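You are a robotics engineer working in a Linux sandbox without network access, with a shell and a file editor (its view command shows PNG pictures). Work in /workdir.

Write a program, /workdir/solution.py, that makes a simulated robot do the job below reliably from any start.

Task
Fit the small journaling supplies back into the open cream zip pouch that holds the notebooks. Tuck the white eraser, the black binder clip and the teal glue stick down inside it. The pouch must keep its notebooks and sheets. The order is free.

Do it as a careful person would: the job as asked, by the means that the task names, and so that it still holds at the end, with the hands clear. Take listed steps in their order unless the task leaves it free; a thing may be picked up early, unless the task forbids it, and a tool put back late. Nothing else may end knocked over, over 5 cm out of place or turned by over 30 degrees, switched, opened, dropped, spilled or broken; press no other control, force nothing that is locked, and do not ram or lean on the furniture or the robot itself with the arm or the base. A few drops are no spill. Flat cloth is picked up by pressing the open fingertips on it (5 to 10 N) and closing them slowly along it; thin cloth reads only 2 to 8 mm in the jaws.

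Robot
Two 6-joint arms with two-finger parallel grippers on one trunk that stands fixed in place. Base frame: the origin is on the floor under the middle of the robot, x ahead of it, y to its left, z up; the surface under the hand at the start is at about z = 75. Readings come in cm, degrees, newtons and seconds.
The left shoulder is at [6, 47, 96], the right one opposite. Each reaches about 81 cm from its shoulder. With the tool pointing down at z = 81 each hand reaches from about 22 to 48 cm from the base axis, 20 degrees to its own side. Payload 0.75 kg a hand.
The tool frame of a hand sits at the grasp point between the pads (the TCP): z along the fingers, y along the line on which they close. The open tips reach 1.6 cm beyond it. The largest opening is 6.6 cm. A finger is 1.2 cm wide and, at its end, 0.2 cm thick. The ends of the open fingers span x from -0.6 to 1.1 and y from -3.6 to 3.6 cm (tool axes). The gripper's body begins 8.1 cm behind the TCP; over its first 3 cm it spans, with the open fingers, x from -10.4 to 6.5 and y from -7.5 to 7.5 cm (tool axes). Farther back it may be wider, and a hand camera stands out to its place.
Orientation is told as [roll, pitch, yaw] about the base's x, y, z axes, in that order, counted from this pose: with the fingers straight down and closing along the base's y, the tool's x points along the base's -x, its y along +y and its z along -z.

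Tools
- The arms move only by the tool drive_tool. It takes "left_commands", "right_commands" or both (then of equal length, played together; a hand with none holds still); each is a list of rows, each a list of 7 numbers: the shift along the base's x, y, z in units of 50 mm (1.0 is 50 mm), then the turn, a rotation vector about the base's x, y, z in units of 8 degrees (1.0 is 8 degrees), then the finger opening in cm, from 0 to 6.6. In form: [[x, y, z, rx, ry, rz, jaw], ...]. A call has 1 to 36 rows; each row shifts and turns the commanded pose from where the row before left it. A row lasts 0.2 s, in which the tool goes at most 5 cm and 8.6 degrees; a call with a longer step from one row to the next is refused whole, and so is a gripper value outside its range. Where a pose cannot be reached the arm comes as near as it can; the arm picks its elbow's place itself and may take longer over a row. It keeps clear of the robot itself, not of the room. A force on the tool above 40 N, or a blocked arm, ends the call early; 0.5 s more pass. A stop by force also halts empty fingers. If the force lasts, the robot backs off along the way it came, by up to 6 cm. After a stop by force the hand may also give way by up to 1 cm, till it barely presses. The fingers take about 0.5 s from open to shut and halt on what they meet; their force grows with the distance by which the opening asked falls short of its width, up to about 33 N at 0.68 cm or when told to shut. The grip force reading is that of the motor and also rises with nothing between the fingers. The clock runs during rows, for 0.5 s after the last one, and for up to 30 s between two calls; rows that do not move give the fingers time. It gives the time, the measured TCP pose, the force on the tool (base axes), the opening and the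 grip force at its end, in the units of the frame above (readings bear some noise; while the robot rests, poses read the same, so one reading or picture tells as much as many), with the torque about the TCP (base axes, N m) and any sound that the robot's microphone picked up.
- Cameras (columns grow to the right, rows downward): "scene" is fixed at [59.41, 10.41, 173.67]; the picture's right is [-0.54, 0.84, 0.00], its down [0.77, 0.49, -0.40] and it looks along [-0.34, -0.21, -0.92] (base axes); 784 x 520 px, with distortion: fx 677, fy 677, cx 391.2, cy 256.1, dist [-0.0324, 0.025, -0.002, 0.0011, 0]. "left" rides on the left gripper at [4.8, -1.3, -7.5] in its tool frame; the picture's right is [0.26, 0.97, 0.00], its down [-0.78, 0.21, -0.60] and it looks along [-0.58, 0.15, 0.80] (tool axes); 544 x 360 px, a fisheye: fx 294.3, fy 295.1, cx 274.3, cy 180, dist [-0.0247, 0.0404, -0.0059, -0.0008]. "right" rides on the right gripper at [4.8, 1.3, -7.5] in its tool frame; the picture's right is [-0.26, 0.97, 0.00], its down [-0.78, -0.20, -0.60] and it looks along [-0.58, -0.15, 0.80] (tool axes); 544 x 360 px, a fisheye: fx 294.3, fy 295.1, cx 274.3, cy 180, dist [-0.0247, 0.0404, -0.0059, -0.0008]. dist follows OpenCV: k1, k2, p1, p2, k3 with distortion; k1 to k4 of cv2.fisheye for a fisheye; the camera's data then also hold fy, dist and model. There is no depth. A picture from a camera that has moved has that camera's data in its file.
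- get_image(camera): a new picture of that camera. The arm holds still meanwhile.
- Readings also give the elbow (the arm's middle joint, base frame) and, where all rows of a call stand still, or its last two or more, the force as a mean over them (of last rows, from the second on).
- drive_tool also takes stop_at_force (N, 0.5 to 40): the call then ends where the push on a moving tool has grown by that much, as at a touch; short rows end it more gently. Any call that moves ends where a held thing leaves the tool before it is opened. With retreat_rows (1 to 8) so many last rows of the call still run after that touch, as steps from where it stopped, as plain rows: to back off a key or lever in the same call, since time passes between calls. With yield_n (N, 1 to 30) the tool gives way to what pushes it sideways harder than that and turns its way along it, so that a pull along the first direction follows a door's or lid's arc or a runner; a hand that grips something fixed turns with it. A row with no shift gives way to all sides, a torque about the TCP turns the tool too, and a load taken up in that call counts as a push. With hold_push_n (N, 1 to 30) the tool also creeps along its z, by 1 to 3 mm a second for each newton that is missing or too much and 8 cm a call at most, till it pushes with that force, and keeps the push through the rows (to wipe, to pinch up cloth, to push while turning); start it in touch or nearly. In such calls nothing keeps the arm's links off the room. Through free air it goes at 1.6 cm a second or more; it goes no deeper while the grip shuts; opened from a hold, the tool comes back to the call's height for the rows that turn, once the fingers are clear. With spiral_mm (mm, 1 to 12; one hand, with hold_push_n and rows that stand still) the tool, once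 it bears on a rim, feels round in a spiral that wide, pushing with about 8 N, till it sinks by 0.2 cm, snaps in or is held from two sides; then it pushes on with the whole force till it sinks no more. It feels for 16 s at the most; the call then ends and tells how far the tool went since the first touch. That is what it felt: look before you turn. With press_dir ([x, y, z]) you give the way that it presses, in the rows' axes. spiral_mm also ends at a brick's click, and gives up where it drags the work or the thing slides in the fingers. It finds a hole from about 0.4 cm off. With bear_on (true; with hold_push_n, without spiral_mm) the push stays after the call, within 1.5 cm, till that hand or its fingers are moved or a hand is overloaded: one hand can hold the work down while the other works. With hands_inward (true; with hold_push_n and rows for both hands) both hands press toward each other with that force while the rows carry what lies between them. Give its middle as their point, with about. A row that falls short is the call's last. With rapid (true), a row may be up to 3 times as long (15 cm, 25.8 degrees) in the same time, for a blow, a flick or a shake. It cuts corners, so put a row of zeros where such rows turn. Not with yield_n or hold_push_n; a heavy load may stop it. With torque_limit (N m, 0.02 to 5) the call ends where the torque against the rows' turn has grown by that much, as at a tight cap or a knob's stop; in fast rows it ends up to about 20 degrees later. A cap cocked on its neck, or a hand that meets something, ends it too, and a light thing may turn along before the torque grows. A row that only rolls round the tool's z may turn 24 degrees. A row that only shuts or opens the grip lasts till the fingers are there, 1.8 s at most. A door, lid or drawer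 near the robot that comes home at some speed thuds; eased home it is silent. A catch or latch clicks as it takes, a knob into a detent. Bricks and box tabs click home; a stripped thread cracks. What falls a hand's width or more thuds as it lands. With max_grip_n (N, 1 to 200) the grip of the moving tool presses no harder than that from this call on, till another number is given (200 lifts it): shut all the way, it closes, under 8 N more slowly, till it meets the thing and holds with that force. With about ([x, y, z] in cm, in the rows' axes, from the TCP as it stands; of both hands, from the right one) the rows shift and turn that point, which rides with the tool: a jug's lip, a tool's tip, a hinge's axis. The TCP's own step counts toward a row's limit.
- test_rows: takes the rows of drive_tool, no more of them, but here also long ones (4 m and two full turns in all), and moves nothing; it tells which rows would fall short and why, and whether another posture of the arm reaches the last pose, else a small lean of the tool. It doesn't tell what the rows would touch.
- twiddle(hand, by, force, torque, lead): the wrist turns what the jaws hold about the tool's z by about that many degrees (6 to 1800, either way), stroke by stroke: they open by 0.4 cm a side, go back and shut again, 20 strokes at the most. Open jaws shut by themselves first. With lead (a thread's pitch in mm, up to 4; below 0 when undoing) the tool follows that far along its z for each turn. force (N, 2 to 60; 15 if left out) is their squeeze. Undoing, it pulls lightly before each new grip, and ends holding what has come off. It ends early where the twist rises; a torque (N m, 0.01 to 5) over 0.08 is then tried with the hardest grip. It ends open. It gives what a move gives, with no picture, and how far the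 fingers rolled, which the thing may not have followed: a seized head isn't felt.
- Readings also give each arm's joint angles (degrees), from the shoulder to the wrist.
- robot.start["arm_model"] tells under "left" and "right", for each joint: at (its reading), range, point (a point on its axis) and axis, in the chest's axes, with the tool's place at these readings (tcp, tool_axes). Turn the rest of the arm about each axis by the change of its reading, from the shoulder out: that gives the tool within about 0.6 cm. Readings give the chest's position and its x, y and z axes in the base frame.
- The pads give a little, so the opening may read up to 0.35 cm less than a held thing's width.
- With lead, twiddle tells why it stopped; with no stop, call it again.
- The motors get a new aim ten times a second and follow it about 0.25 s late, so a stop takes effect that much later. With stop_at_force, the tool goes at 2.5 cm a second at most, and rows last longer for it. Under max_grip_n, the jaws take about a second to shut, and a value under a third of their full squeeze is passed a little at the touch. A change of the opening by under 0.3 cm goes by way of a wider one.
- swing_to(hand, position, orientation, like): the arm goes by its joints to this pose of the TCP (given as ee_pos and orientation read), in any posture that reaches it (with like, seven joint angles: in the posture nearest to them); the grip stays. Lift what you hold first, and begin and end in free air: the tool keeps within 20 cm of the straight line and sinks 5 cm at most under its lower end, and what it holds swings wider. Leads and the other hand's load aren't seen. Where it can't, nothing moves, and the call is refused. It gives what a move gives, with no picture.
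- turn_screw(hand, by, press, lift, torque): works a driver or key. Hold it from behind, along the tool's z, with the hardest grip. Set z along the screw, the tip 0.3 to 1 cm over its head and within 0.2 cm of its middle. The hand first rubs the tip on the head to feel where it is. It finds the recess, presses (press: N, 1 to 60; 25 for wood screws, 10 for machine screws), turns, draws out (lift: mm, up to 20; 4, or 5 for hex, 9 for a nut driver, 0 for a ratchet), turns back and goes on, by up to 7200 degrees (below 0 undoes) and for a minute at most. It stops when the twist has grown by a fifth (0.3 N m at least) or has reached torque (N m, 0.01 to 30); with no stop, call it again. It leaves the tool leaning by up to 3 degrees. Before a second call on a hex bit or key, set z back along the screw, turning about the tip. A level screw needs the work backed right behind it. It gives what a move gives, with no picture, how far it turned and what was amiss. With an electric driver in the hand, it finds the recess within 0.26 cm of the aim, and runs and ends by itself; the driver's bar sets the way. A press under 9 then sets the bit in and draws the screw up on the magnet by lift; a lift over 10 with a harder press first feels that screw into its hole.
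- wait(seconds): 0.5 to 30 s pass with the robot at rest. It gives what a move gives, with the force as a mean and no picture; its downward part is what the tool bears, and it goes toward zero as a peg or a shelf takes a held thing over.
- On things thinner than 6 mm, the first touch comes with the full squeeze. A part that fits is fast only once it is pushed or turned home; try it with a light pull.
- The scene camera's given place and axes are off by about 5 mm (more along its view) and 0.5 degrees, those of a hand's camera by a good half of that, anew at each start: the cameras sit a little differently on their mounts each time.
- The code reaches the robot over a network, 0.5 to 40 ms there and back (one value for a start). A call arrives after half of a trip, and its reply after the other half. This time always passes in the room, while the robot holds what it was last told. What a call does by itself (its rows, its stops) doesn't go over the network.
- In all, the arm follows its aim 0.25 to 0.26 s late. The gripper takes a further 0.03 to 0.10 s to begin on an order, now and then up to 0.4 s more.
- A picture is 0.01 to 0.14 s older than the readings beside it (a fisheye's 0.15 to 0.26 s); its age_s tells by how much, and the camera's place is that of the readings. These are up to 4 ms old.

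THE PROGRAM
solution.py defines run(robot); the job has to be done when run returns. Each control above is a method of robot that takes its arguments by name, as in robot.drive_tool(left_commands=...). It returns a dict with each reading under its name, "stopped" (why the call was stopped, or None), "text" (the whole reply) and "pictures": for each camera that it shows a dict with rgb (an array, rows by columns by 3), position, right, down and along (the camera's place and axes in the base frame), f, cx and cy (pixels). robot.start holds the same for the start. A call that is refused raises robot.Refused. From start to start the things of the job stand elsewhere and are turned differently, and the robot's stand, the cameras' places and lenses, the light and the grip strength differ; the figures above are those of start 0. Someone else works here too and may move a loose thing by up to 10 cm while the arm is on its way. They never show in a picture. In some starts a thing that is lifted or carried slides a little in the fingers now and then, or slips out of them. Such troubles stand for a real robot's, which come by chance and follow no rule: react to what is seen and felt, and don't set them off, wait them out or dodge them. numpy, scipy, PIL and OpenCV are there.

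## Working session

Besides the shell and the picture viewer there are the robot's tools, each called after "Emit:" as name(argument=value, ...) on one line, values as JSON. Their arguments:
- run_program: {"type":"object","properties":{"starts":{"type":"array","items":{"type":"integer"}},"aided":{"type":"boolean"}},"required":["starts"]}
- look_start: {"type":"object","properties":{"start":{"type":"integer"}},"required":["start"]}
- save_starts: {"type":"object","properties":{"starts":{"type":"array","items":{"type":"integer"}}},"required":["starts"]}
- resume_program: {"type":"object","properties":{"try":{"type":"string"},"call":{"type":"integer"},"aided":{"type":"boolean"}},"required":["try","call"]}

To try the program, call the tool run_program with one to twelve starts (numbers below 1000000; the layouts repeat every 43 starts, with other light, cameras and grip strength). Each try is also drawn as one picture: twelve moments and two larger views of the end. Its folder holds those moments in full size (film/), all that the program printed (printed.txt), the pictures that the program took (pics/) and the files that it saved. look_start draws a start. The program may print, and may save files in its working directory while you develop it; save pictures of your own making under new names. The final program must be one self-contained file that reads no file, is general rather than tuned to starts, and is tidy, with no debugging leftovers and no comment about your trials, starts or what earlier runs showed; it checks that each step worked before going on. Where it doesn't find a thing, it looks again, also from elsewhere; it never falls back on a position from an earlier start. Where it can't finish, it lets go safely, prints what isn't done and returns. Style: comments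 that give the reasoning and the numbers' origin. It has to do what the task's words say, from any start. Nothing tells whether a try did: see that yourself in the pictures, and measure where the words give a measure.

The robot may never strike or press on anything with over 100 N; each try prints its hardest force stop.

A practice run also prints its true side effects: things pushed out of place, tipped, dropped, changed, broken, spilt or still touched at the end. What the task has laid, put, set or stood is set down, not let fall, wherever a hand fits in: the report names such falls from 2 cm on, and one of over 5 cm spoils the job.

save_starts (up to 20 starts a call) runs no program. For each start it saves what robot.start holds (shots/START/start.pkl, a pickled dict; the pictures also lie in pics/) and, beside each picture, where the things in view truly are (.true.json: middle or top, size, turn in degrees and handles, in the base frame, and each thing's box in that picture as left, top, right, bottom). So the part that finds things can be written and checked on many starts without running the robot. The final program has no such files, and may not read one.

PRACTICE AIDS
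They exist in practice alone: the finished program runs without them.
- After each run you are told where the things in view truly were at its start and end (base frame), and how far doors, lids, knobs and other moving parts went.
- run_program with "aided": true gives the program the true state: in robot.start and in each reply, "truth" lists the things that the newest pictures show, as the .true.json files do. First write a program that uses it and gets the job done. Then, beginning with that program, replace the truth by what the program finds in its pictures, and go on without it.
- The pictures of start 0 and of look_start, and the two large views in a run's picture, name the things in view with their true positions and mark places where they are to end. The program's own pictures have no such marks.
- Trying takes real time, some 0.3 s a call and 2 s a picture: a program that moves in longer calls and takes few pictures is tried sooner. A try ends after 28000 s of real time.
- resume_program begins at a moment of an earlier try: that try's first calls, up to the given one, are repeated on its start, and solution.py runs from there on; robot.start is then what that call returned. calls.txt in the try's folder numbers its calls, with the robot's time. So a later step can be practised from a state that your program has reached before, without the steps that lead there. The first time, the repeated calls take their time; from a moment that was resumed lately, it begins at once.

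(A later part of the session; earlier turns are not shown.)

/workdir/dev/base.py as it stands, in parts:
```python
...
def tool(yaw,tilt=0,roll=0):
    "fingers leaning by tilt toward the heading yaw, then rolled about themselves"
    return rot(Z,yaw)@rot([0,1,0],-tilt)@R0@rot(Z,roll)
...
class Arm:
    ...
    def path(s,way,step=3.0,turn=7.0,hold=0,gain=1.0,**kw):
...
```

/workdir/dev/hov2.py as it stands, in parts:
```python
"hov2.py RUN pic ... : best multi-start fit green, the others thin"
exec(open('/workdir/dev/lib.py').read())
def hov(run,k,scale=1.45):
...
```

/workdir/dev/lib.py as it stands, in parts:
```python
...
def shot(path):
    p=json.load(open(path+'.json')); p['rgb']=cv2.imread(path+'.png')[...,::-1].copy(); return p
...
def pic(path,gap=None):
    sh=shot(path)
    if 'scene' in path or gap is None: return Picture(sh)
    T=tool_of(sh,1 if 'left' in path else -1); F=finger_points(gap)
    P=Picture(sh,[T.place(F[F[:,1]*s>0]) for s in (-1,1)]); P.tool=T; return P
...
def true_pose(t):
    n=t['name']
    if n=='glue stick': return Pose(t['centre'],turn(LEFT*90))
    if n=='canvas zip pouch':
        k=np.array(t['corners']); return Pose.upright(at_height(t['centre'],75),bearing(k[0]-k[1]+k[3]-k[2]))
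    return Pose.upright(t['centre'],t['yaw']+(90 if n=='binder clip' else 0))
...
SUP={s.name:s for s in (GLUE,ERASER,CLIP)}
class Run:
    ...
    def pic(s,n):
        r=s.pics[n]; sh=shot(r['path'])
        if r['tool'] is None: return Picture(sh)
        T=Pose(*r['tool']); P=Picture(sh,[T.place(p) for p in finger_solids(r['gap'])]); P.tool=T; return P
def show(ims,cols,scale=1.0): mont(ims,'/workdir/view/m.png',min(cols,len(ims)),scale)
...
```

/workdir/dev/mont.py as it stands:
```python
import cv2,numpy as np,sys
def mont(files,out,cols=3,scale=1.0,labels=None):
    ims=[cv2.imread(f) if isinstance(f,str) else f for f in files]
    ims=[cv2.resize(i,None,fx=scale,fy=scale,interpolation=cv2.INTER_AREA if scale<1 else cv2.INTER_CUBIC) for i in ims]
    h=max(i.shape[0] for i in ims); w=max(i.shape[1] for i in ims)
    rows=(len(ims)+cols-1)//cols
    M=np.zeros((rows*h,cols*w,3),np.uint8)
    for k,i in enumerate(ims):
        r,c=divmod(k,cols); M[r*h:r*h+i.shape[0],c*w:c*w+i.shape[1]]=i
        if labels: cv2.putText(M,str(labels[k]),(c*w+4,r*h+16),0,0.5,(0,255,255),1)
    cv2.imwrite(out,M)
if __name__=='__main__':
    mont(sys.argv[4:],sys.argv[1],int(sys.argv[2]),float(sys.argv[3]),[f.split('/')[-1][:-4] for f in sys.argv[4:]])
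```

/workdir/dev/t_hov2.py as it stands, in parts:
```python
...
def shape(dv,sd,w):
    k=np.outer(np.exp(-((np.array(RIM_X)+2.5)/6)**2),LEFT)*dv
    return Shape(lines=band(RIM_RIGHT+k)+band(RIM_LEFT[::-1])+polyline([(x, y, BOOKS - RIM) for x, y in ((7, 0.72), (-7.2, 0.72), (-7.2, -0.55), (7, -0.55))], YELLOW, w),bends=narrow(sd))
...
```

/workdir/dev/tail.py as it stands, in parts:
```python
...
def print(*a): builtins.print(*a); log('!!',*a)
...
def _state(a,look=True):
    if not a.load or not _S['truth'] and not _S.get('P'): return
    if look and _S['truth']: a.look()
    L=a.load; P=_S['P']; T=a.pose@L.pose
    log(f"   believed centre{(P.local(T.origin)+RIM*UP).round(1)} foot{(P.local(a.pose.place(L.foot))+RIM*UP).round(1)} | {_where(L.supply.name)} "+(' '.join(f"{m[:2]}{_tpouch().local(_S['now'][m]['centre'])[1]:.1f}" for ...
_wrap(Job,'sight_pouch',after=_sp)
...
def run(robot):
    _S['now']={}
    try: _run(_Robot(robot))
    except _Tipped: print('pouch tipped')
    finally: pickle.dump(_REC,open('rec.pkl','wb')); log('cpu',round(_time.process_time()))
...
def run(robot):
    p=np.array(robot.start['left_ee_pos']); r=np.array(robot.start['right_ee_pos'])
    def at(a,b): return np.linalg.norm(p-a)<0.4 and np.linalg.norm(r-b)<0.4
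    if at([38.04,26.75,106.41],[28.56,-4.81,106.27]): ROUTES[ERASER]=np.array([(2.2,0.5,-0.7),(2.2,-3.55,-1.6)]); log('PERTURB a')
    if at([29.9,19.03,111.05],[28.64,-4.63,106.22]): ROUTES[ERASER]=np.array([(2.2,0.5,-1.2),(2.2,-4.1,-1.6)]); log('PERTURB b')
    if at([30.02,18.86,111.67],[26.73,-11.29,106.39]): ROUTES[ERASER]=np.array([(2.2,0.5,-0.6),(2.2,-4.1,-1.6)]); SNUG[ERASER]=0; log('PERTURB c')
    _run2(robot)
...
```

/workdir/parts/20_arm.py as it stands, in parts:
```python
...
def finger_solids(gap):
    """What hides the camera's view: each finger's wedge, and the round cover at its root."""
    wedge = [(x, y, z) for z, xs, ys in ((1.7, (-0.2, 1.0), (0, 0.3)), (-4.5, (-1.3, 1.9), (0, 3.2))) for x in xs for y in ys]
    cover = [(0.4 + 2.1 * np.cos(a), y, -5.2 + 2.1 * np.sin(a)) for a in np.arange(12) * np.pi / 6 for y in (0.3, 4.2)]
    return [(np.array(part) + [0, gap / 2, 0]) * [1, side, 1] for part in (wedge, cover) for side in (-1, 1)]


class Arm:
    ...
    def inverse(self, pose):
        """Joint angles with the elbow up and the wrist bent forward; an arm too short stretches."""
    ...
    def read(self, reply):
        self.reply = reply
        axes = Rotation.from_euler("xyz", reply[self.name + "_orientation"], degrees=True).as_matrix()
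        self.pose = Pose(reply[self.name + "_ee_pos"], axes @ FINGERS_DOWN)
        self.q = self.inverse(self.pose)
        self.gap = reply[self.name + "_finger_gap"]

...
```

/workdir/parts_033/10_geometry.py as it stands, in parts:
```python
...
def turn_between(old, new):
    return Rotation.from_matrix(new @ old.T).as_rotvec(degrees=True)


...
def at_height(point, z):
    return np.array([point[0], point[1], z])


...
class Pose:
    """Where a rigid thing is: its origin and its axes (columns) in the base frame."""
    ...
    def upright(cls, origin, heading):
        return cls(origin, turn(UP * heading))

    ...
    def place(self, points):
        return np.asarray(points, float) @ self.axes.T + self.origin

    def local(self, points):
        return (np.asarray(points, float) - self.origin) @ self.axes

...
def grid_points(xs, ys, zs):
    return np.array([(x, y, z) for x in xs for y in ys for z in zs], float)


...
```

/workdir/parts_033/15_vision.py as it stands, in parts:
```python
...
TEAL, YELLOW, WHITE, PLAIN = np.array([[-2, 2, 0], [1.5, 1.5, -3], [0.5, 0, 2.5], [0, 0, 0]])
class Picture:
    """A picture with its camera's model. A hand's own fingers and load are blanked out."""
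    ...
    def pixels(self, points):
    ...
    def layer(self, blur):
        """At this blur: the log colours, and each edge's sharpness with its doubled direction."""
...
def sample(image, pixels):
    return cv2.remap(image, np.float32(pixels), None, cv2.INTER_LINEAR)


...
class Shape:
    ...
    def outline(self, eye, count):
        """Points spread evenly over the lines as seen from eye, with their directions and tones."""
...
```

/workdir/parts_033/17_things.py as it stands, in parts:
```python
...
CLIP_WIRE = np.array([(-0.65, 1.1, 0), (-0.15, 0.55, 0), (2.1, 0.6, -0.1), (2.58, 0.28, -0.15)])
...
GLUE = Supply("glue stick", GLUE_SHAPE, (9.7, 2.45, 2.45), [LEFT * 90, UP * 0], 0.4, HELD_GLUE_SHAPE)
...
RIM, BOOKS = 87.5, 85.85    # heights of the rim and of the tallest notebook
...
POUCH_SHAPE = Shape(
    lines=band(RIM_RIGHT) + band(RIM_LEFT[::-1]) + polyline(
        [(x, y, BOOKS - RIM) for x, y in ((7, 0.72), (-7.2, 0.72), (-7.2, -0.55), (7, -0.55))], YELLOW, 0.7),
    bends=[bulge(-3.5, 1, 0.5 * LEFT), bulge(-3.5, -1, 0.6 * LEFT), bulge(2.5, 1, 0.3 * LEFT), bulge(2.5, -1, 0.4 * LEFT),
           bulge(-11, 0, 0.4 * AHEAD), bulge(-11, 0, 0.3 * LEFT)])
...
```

```bash
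cd /workdir && cat > dev/hov3.py <<'E'
"hov3.py RUN pic ... : zoom; believed load (magenta), true centre (red) placed through the fitted pouch"
exec(open('/workdir/dev/lib.py').read())
def hov(run,k,scale=3.6):
    P=run.pic(k); x0,y0=170,60
    im=cv2.resize(np.uint8(255*(P.rgb[y0:y0+220,x0:x0+220,::-1]/255)**0.7),None,fx=scale,fy=scale,interpolation=cv2.INTER_CUBIC)
    def dot(p,col,r=14):
        for u in (P.pixels(np.atleast_2d(p))-[x0,y0]+.5)*scale: cv2.circle(im,tuple(np.int32(u*16)),r,col,-1,cv2.LINE_AA,4)
    def dr(shape,p,col,n): dot(p.place(shape.outline(p.local(P.camera.origin),n)[0]),col,20)
    fs=[r for r in run.fits if r['pic']==k and 'pouch' in r['name']]
    best=Pose(*max(fs,key=lambda r:r['q']*max(r['v'],.3)-.15*r['v'])['pose'])
    dr(POUCH_SHAPE,best,(0,255,0),240)
    ks=list(run.pics); n,p=run.pics[ks[ks.index(k)+1]]['load']; L=P.tool@Pose(*p); sup=SUP[n]
    dot(L.place(CLIP_WIRE),(255,0,255),40);dot(L.place(CLIP_WIRE*[1,-1,1]),(255,0,255),40); dot(L.place(grid_points([-2.65,-1.15],[-1.6,1.6],[-.81,.81])),(255,0,255),40); dot(L.origin,(255,255,0),70)
    first=[r for r in run.pics.values() if 'canvas zip pouch' in r['truth']][0]['truth']['canvas zip pouch']
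    TP=true_pose(first); TP=Pose(at_height(TP.origin,RIM),TP.axes); t=TP.local(run.pics[k]['truth'][n]['centre'])
    dot(best.place(t),(0,0,255),70)
    print(run.name,'true',t.round(1),'believed',best.local(L.origin).round(1),'camera in pouch',best.local(P.camera.origin).round(1),'fit tilt',turn_between(Pose.upright(best.origin,best.heading).axes,best.axes)@best.axes//.1/10,'clip axes',(best.axes.T@L.axes).round(2).T.tolist(),run.pics[k]['truth'][n]['tilt'])
    cv2.putText(im,run.name+' '+k,(3,15),0,.5,(0,255,255)); return im
ims=[]
for a in sys.argv[1:]:
    if 'start' in a: run=Run(a)
    else: ims.append(hov(run,[k for k in run.pics if int(k[:3])==int(a)][0]))
show(ims,2)
E
python dev/hov3.py 036_start162 268 036_start190 240 036_start167 265 036_start163 267
```

```text
036_start162 true [-5.4 -1.5  4.3] believed [-4.5  0.2  3.8] camera in pouch [-6.1 -3.5 15. ] fit tilt [ 0.4  0.3 -0.1] clip axes [[0.23, -0.01, -0.97], [0.97, -0.07, 0.23], [-0.07, -1.0, -0.01]] 84
036_start190 true [-5.9 -1.4  3.4] believed [-5.4  0.   3.4] camera in pouch [-6.9 -3.8 14.1] fit tilt [-0.5 -5.1 -0.1] clip axes [[0.23, 0.02, -0.97], [0.97, -0.05, 0.23], [-0.04, -1.0, -0.03]] 85
036_start167 true [-6.2 -0.3  3.9] believed [-5.7  0.8  3.5] camera in pouch [-8.5 -3.  14.1] fit tilt [ 0.   0.4 -0.1] clip axes [[0.34, 0.0, -0.94], [0.92, -0.2, 0.33], [-0.18, -0.98, -0.07]] 86
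036_start163 true [-4.   0.9  4.7] believed [-3.7  0.5  4.4] camera in pouch [-3.1 -3.1 14.9] fit tilt [ 0.8  2.3 -0.1] clip axes [[0.06, -0.01, -1.0], [1.0, 0.03, 0.06], [0.03, -1.0, 0.01]] 85
```

View /workdir/view/m.png

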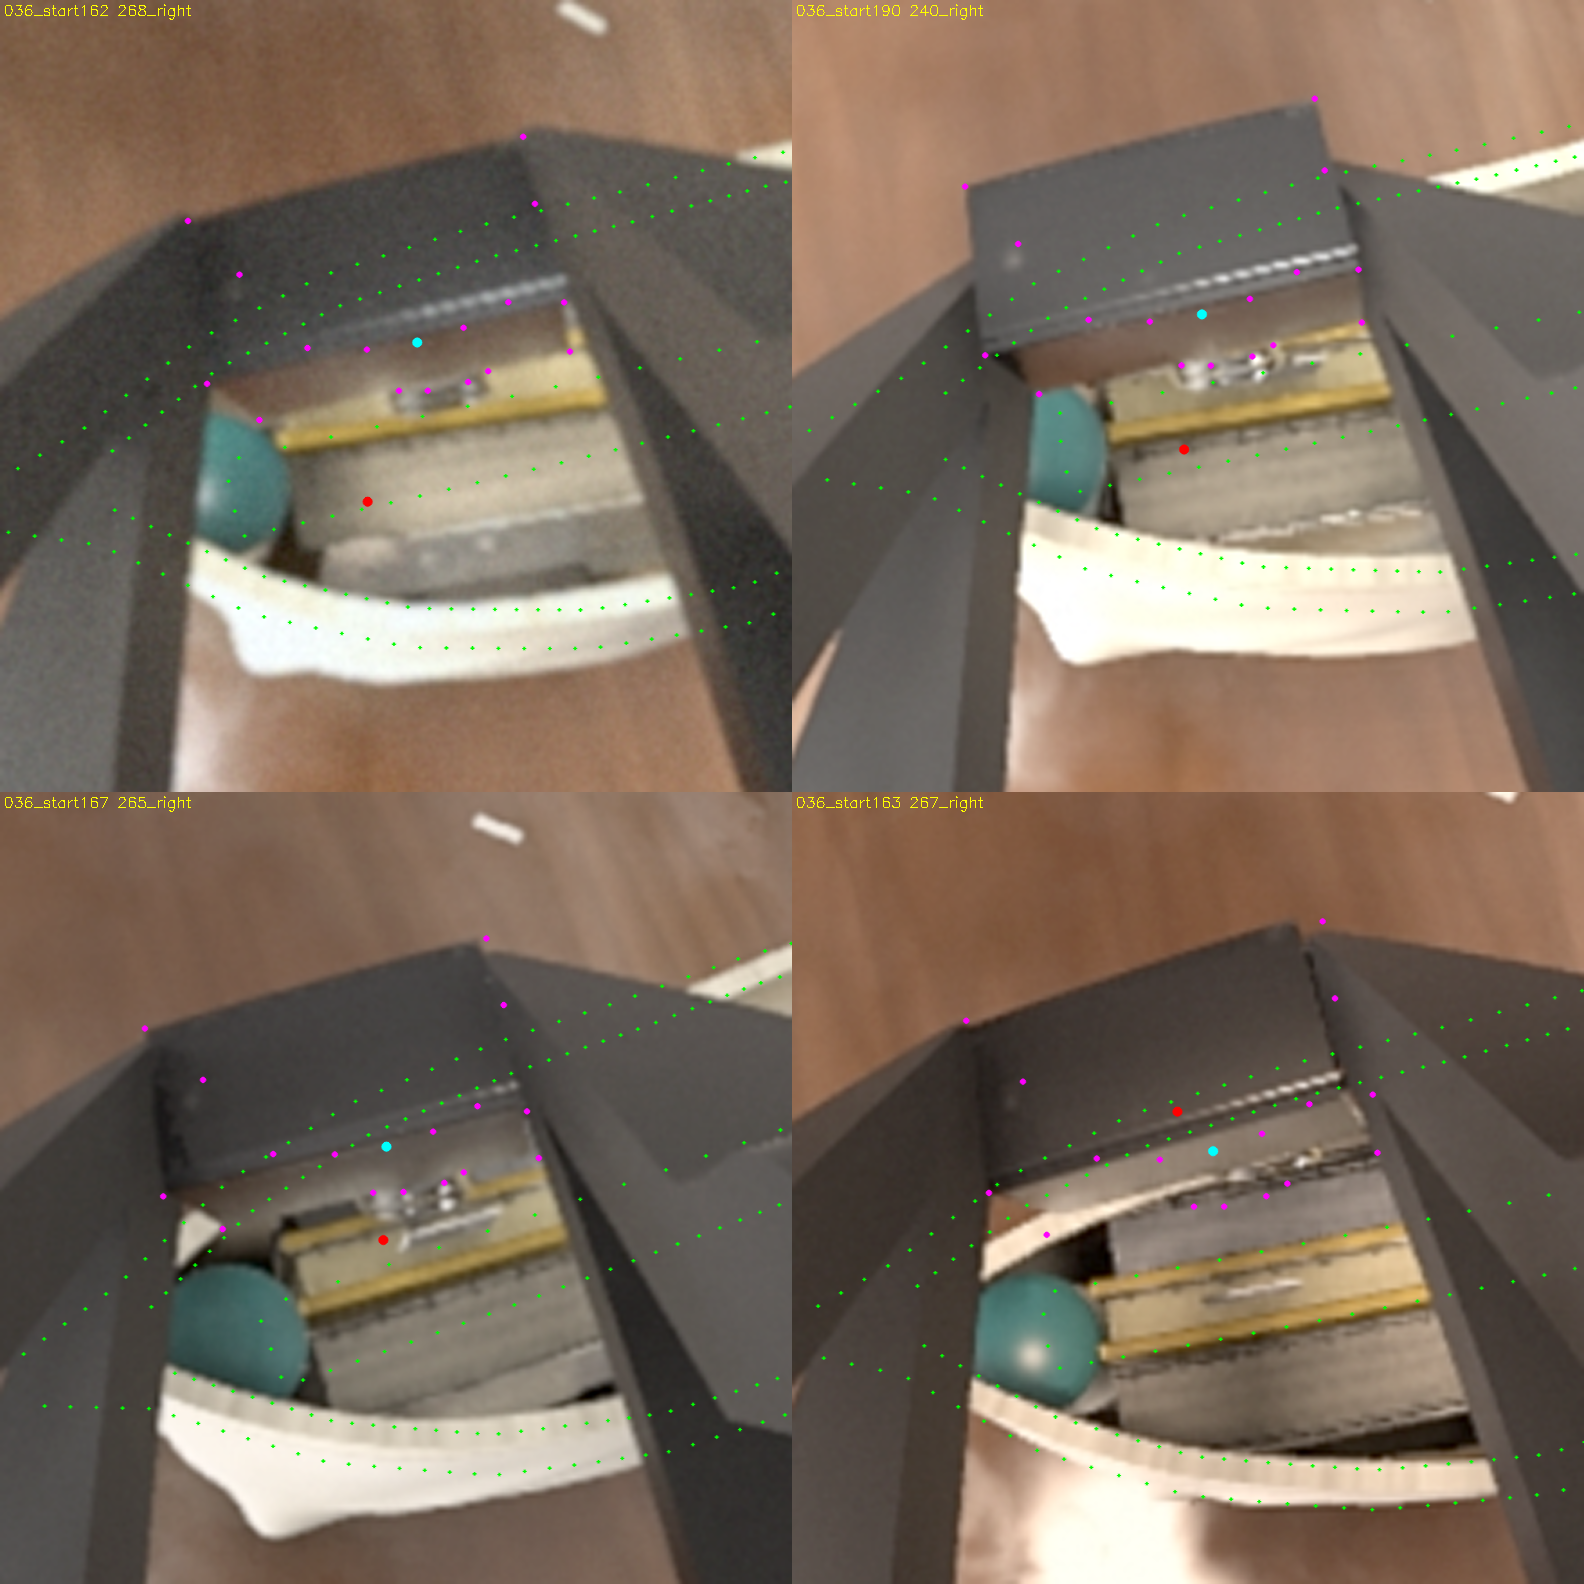

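```bash
cd /workdir && cat parts/15_vision.py; sed -n 30,110p parts/10_geometry.py
```

```text
# ---------------------------------------------------------------- seeing

# What sets a surface off from its surroundings, as weights on the logarithms of red, green and
# blue. Only differences across an edge are used, so exposure and colour cast drop out. The wooden
# table is richer in red than in blue by a logarithm of about 0.4, in light and in shade alike;
# white, black and steel are not. Glossy black mirrors the wood, so its darkness has to count too.
GREY, BLACK, PALE = np.array([[-4, 0, 4], [-4.5, -0.5, 3.5], [-1.5, 0, 3.5]])
TEAL, YELLOW, WHITE, PLAIN = np.array([[-2, 2, 0], [1.5, 1.5, -3], [0.5, 0, 2.5], [0, 0, 0]])


class Picture:
    """A picture with its camera's model. A hand's own fingers and load are blanked out."""

    def __init__(self, shot, blanks=()):
        u, _, v = np.linalg.svd(np.transpose([shot["right"], shot["down"], shot["along"]]))
        self.camera = Pose(shot["position"], u @ v)
        self.focal, self.centre = np.array([shot["f"], shot["fy"]]), np.array([shot["cx"], shot["cy"]])
        self.lens, self.fisheye = np.array(shot["dist"], float), shot["model"] == "fisheye"
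        self.rgb = np.asarray(shot["rgb"], np.float32)
        self.free = np.ones(self.rgb.shape[:2], np.float32)
        for corners in blanks:
            hull = cv2.convexHull(np.int32(self.pixels(corners)))
            cv2.fillConvexPoly(self.free, hull, 0)
            cv2.polylines(self.free, [hull], True, 0, 16)    # the camera's mount is some 3 mm off
        self.layers = {}

    def unmasked(self):
        whole = copy(self)
        whole.free, whole.layers = np.ones_like(self.free), {}
        return whole

    def pixels(self, points):
        x, y, z = np.moveaxis(self.camera.local(points), -1, 0)
        k = self.lens
        if self.fisheye:
            radius = np.hypot(x, y) + 1e-9
            angle = np.minimum(np.arctan2(radius, z), 1.5)
            scale = angle * np.polyval([*k[::-1], 1], angle ** 2) / radius
            return np.stack([x * scale, y * scale], -1) * self.focal + self.centre
        x, y = x / z, y / z
        r2 = x * x + y * y
        scale = np.polyval([k[4], k[1], k[0], 1], r2) + 2 * (k[2] * y + k[3] * x)
        return np.stack([x * scale + k[3] * r2, y * scale + k[2] * r2], -1) * self.focal + self.centre

    def pixels_per_cm(self, point):
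        return self.focal[0] / np.linalg.norm(point - self.camera.origin)

    def layer(self, blur):
        """At this blur: the log colours, and each edge's sharpness with its doubled direction."""
        if blur not in self.layers:
            smooth = cv2.GaussianBlur(self.rgb, (0, 0), blur)
            down, right = np.gradient(smooth, axis=(0, 1))
            energy = (right ** 2 + down ** 2).sum(2) + 1e-6
            # Measured against the steepest slope nearby, an edge peaks at 1 whatever its contrast.
            # The floor, a slope of 1 to 4 grey levels across the blur, keeps grain and wood figure out.
            floor = 3 * ((0.7 + smooth.mean(2) / 85) / blur) ** 2
            window = cv2.getStructuringElement(cv2.MORPH_ELLIPSE, (2 * round(2 * blur + 1) + 1,) * 2)
            scale = self.free / (cv2.dilate(energy, window) + floor)
            edges = np.dstack([(right ** 2 - down ** 2).sum(2) * scale, 2 * (right * down).sum(2) * scale, self.free])
            self.layers[blur] = np.log(smooth + 12), edges
        return self.layers[blur]

    def probe(self, outline, origins, axes, blur, reach=0.15):
        """Per pose and outline point: how sharp an edge runs along it and how well the tone steps
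        across it (both -1 to 1), the colour reach cm inside, whether it is in view, and its length."""
        colours, edges = self.layer(blur)
        points, steps, tones = outline
        at, ahead = (self.pixels(origins[:, None] + p @ axes.transpose(0, 2, 1)) for p in (points, points + steps))
        length = np.linalg.norm(ahead - at, axis=-1) + 1e-9
        inward = (ahead - at)[..., ::-1] * [1, -1] / length[..., None]
        edge = sample(edges, at)
        sharp = edge[..., 0] * (inward[..., 0] ** 2 - inward[..., 1] ** 2) + edge[..., 1] * 2 * inward.prod(-1)
        inward *= max(1.5 * blur + 0.5, reach * self.pixels_per_cm(origins[0]))
        inside, outside = sample(colours, at + inward), sample(colours, at - inward)
        return sharp, np.tanh(((inside - outside) * tones).sum(-1)), inside, edge[..., 2], length

    def support(self, outline, origins, axes, blur):
        """Per pose and outline point: its support (-1 to 1), whether it is in view, and its length."""
        sharp, contrast, _, in_view, length = self.probe(outline, origins, axes, blur)
        return np.where(outline[2].any(1), 0.65 * sharp + 0.35 * contrast * in_view, sharp), in_view, length


def sample(image, pixels):
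    return cv2.remap(image, np.float32(pixels), None, cv2.INTER_LINEAR)


class Solid:
    """A convex part of a thing, of one tone."""

    def __init__(self, corners, tone):
        hull = ConvexHull(corners)
        self.planes, self.tone = hull.equations, tone
        # Each edge once per face it bounds, running anticlockwise as seen from outside that face.
        ends, faces = [], []
        for face, (triangle, neighbours) in enumerate(zip(hull.points[hull.simplices], hull.neighbors)):
            sense = int(np.sign(np.cross(triangle[1] - triangle[0], triangle[2] - triangle[0]) @ self.planes[face, :3]))
            ends += [[triangle[(k + sense) % 3], triangle[(k - sense) % 3]] for k in range(3)]
            faces += [[face, neighbour] for neighbour in neighbours]
        self.ends, self.faces = np.array(ends), np.array(faces)
        normals = self.planes[self.faces, :3]
        self.creases = ((normals[:, 0] * normals[:, 1]).sum(1) < 0.65) & (self.faces[:, 0] < self.faces[:, 1])

    def contour(self, eye):
        front = (self.planes @ [*eye, 1] > 0)[self.faces]
        return ([(start, end, self.tone, 1) for start, end in self.ends[front[:, 0] & ~front[:, 1]]]
                + [(start, end, PLAIN, 0.7) for start, end in self.ends[front.all(1) & self.creases]])

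    def hides(self, points, eye):
        normals = self.planes[:, :3].T
        rate = (eye - points) @ normals + 1e-9
        crossing = -(points @ normals + self.planes[:, 3] + 0.04) / rate
        return np.where(rate < 0, crossing, 0).max(1) < np.where(rate > 0, crossing, 1).min(1)


def polyline(points, tone, weight=1):
    """Fixed lines of a shape; seen from above, the toned surface lies to their left."""
    points = np.array(points, float)
    return [(start, end, tone, weight) for start, end in zip(points, points[1:])]


class Shape:
    """What a thing looks like: the contours of its solids, and fixed lines.

    bends are the ways in which a soft thing yields: functions that tell how far each point moves."""

    def __init__(self, solids=(), lines=(), bends=()):
        self.solids, self.lines, self.bends = solids, list(lines), bends

    def bent(self, outline, amounts):
        points, steps, tones = outline
        return points + sum(amount[:, None, None] * bend(points) for amount, bend in zip(amounts.T, self.bends)), steps, tones

    def outline(self, eye, count):
        """Points spread evenly over the lines as seen from eye, with their directions and tones."""
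        lines = self.lines + [line for solid in self.solids for line in solid.contour(eye)]
        starts, ends, tones, weights = map(np.array, zip(*lines))
        lengths = weights * np.linalg.norm(np.cross(ends - starts, eye - starts), axis=1) / ((eye - starts) ** 2).sum(1)
        totals = np.cumsum([0, *lengths])
        place = np.interp((np.arange(count) + 0.5) / count * totals[-1], totals, np.arange(len(totals)))
        line = place.astype(int)
        steps = (ends - starts)[line]
        points = starts[line] + steps * (place - line)[:, None]
        shown = ~np.any([np.zeros(count, bool), *(solid.hides(points, eye) for solid in self.solids)], 0)
        return points[shown], 0.02 * (steps / lengths[line, None] * weights[line, None] * totals[-1] / count)[shown], tones[line][shown]


class Sighting:
    """A shape at a pose in a picture.

    quality is the mean support for its outline. Clutter often matches two or three sides of a
    thing, so relief tells how the weakest quarter of its first solid's outline stands out."""

    def __init__(self, picture, shape, pose, amounts):
        outline = shape.bent(shape.outline(pose.local(picture.camera.origin), 160), amounts[None])
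        view = outline, pose.origin[None], pose.axes[None], max(0.8, round(0.04 * picture.pixels_per_cm(pose.origin)))
        support, in_view, length = picture.support(*view)
        self.pose, self.in_view, self.length = pose, in_view.mean(), length.sum()
        self.quality, self.relief = support.mean() / max(self.in_view, 0.3), 0
        if shape.solids:
            tone = shape.solids[0].tone
            own = (outline[2] == tone).all(1) & (in_view > 0.5)
            contrast, colours = (values[own] for values in picture.probe(*view, 0.35)[1:3])
            # Teal stands out from wood as grey does. On its own scale it reads 0.65 or more, grey 0.2 at most.
            right_colour = (colours @ TEAL > 0.5) == np.array_equal(tone, TEAL)
            self.relief = np.sort([0, *contrast * right_colour])[:own.sum() // 4 + 1].mean()


def fit(picture, shape, guess, shifts, turns, effort=3000):
    """The pose near guess whose outline the picture supports best.

    shifts and turns are rows of vectors (cm, degrees): the ways in which the guess may be wrong,
    each as long as its standard deviation. A swarm of poses is drawn from them and then bred,
    on a less and less blurred picture."""
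    ways = block_diag(shifts, turns, np.eye(len(shape.bends)))
    random = np.random.default_rng(0)
    swarm = random.normal(size=(effort, len(ways))) * random.uniform(0.3, 1.3, (effort, 1))
    scale = picture.pixels_per_cm(guess.origin)
    # A step of 1 cm, of 20 degrees or of 2 bends moves an outline by about 1 cm.
    stride = np.minimum(1 / np.linalg.norm(ways / np.repeat([1, 20, 2], [3, 3, len(shape.bends)]), axis=1), 2)
    best = guess
    for width in np.geomspace(0.3, 0.02, 14):
        blur = max(0.8, round(width * scale * 0.6))
        change = swarm @ ways
        origins = guess.origin + change[:, :3]
        axes = Rotation.from_rotvec(change[:, 3:6], degrees=True).as_matrix() @ guess.axes
        outline = shape.outline(best.local(picture.camera.origin), 48 if width > 0.2 else 110)
        support, in_view, length = picture.support(shape.bent(outline, change[:, 6:]), origins, axes, blur)
        # Summed by length, so that matching all of a thing beats matching one face of it.
        merit = ((support - 0.15 * in_view) * length).sum(1) / np.median(length.sum(1))
        order = np.argsort(0.006 * (swarm ** 2).sum(1) - merit)[:24]
        best = Pose(origins[order[0]], axes[order[0]])
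        parent, one, other = swarm[order[random.integers(24, size=(3, effort // 10))]]
        swarm = np.vstack([swarm[order], parent + 0.6 * (one - other) + random.normal(size=parent.shape) * width * stride * 0.7])
    return Sighting(picture, shape, best, change[order[0], 6:])


def proposals(picture, shape, rest, count):
    """The likeliest poses on the whole table for a thing that rests like the pose rest.

    The picture is redrawn as seen from above, and the thing's outline slid over it at each heading."""
    cell, span = 0.3, 40
    points, steps, tones = shape.outline(rest.local(rest.origin + 300 * UP), 150)
    points, steps = rest.place(points)[tones.any(1)], steps[tones.any(1)] @ rest.axes.T
    tones = tones[tones.any(1)]
    middle = at_height(points.mean(0), 0)
    rest, points = rest.shifted(-middle), points - middle
    ground = np.stack(np.meshgrid(np.arange(18, 85, cell), np.arange(-58, 68, cell), [np.median(points[:, 2])]), -1)[:, :, 0]
    pixels = picture.pixels(ground)
    colours = cv2.GaussianBlur(sample(picture.layer(0.8)[0], pixels), (0, 0), 0.8)
    in_view = cv2.erode(sample(picture.free, pixels), np.ones((5, 5)))
    slopes = {}
    for tone in np.unique(tones, axis=0):
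        slope = np.float32(np.gradient(colours @ tone, axis=(1, 0)))
        slopes[tuple(tone)] = slope * in_view / np.sqrt((slope ** 2).sum(0) + 0.3 ** 2)
    headings, scores = np.arange(0, 360, 10), []
    for heading in headings:
        cells = np.round((points @ turn(UP * heading).T)[:, 1::-1] / cell).astype(int) + span
        inward = steps @ turn(UP * (heading + 90)).T / np.linalg.norm(steps, axis=1, keepdims=True)
        score = 0
        for tone, slope in slopes.items():
            for axis in (0, 1):
                kernel = np.zeros((2 * span + 1,) * 2, np.float32)
                np.add.at(kernel, tuple(cells.T), inward[:, axis] * (tones == tone).all(1))
                score = score + cv2.filter2D(slope[axis], -1, kernel, borderType=cv2.BORDER_CONSTANT)
        scores.append(score)
    best = np.max(scores, 0)
    peaks = np.argwhere(best == cv2.dilate(best, np.ones((17, 17))))
    peaks = sorted(map(tuple, peaks), key=lambda peak: -best[peak])[:count]
    # Which end is which often shows only in details that this coarse match leaves out.
    return [[Pose.upright(at_height(ground[peak], 0), headings[np.argmax([score[peak] for score in scores])] + flip) @ rest
             for flip in (0, 180)] for peak in peaks]


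def refit(picture, shape, guess, across, depth, tilt, spin, effort=3000):
    """A fit whose doubts lie across and along the line of sight, in tilt, and about the vertical."""
    ray = guess.origin - picture.camera.origin
    sight = np.linalg.svd([ray])[2]
    return fit(picture, shape, guess, sight * [[depth], [across], [across]], np.diag([tilt, tilt, spin]), effort)


def search(picture, shape, rest, count, effort=700):
    """Sightings all over the table, the best first. A hand's camera may point 2 to 6 degrees off."""
    depth, tilt = (1.0, 2.0) if picture.fisheye else (0.1, 0.1)
    found = [max((refit(picture, shape, guess, 0.5, depth, tilt, 8, effort) for guess in guesses), key=lambda seen: seen.quality)
             for guesses in proposals(picture, shape, rest, count)]
    return sorted(found, key=lambda seen: -seen.quality)

def level(heading):
    return turn(UP * heading) @ AHEAD


def bearing(vector):
    return np.degrees(np.arctan2(vector[1], vector[0]))


def wrap(angle):
    return (angle + 180) % 360 - 180


def at_height(point, z):
    return np.array([point[0], point[1], z])


def hand_axes(heading, tilt=0, camera_up=False):
    """Fingers leaning by tilt from straight down toward the heading, closing level.

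    The hand's camera is then on the underside; half a roll brings it to the top."""
    return turn(UP * heading) @ turn(-LEFT * tilt) @ FINGERS_DOWN @ turn(UP * 180 * camera_up)


class Pose:
    """Where a rigid thing is: its origin and its axes (columns) in the base frame."""

    def __init__(self, origin, axes):
        self.origin, self.axes = np.asarray(origin, float), axes

    @classmethod
    def upright(cls, origin, heading):
        return cls(origin, turn(UP * heading))

    @property
    def heading(self):
        return bearing(self.axes[:, 0])

    def place(self, points):
        return np.asarray(points, float) @ self.axes.T + self.origin

    def local(self, points):
        return (np.asarray(points, float) - self.origin) @ self.axes

    def inverse(self):
        return Pose(self.local(np.zeros(3)), self.axes.T)

    def shifted(self, shift):
        return Pose(self.origin + shift, self.axes)

    def __matmul__(self, other):
        return Pose(self.place(other.origin), self.axes @ other.axes)


def alike(one, other, distance, angle):
    return np.linalg.norm(one.origin - other.origin) < distance and np.linalg.norm(turn_between(one.axes, other.axes)) < angle


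def grid_points(xs, ys, zs):
    return np.array([(x, y, z) for x in xs for y in ys for z in zs], float)


class Block:
    """An upright box that the hand has to keep clear of."""

    def __init__(self, pose, low, high):
        self.pose, self.low, self.high = pose, np.array(low, float), np.array(high, float)

    def distance(self, points):
        local = self.pose.local(points)
        outside = np.maximum(self.low - local, local - self.high)
        return (np.linalg.norm(np.maximum(outside, 0), axis=-1) + np.minimum(outside.max(-1), 0)).min()


# The plate that carries the two arms, as the scene camera shows it.
PLATFORM = Block(Pose.upright([0, 0, 0], 0), [-25, -62, 0], [17, 62, 83.3])
```

```bash
cd /workdir && cat > dev/hovset.py <<'E'
"all hover pictures with the fit that was used"
exec(open('/workdir/dev/lib.py').read())
import os
def hovers(*prefixes):
    for d in sorted(sum((glob.glob(f'/workdir/runs/{p}_*') for p in prefixes),[])):
        if not os.path.exists(d+'/rec.pkl'): continue
        run=Run(os.path.basename(d)); ks=list(run.pics)
        for i,k in enumerate(ks):
            r=run.pics[k]
            held=[f for f in run.fits if f['pic']==k and 'pouch' not in f['name'] and f['who']=='<genexpr>']
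            fs=[f for f in run.fits if f['pic']==k and 'pouch' in f['name']]
            if not(r['load'] and held and fs): continue
            best=max(fs,key=lambda r:r['q']*max(r['v'],.3)-.15*r['v']); guess=Pose(*fs[len(fs)//2]['guess'])
            n,p=r['load']; sup=SUP[n]; T=Pose(*r['tool'])
            nxt=run.pics[ks[i+1]]['load'] if i+1<len(ks) else None
            if nxt and nxt[0]==n and r['truth']: L=Pose(*nxt[1])
            else:
                h=max(held,key=lambda f:f['q']); L=T.inverse()@Pose(*h['pose']) if h['q']>0.75*sup.quality else Pose(*p)
            P=Picture(shot(r['path']),[T.place(x) for x in finger_solids(r['gap'])+[Pose(*p).place(sup.corners)]])
            t=None
            if r['truth'].get(n):
                first=[x for x in run.pics.values() if 'canvas zip pouch' in x['truth']][0]['truth']
                TP=true_pose(first['canvas zip pouch']); TP=Pose(at_height(TP.origin,RIM),TP.axes); t=TP.local(r['truth'][n]['centre'])
                ye=[x['truth']['yellow notebook'] for x in list(run.pics.values())[:i+1] if 'yellow notebook' in x['truth']]
                t=np.array([*t,TP.local(ye[-1]['centre'])[1] if ye else np.nan])
            yield dict(run=run.name,k=k,P=P,pose=Pose(*best['pose']),q=best['q'],guess=guess,load=T@L,sup=sup,true=t,T=T,gap=r['gap'],L0=Pose(*p))
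E
cat > dev/t_yel.py <<'E'
exec(open('/workdir/dev/hovset.py').read())
ims=[]
for h in hovers(*sys.argv[1:]):
    if h['sup'] is GLUE: continue
    P=h['P']; g=grid_points(np.arange(-9,8,0.06),np.arange(3,-4,-0.06),[BOOKS-RIM]).reshape(284,-1,3).transpose(1,0,2)
    px=P.pixels(h['pose'].place(g)); im=sample(P.rgb,px)[...,::-1]; free=sample(P.free,px)
    y=sample(P.layer(0.8)[0],px)@YELLOW
    im=np.uint8(im*(0.4+0.6*free[...,None])); y=np.uint8(np.clip(y*60,0,255)*free); y=cv2.cvtColor(y,8)
    for v in (0.72,-0.55): 
        for a in (im,y): a[int((3-v)/0.06),::6]=(0,255,0)
    im=np.vstack([im,y]); cv2.putText(im,h['run'][:3]+h['run'][9:]+' '+h['k'],(2,12),0,.4,(0,255,255)); ims.append(im)
show(ims,6)
E
python dev/t_yel.py 036 033
```

```text
(no output)
```

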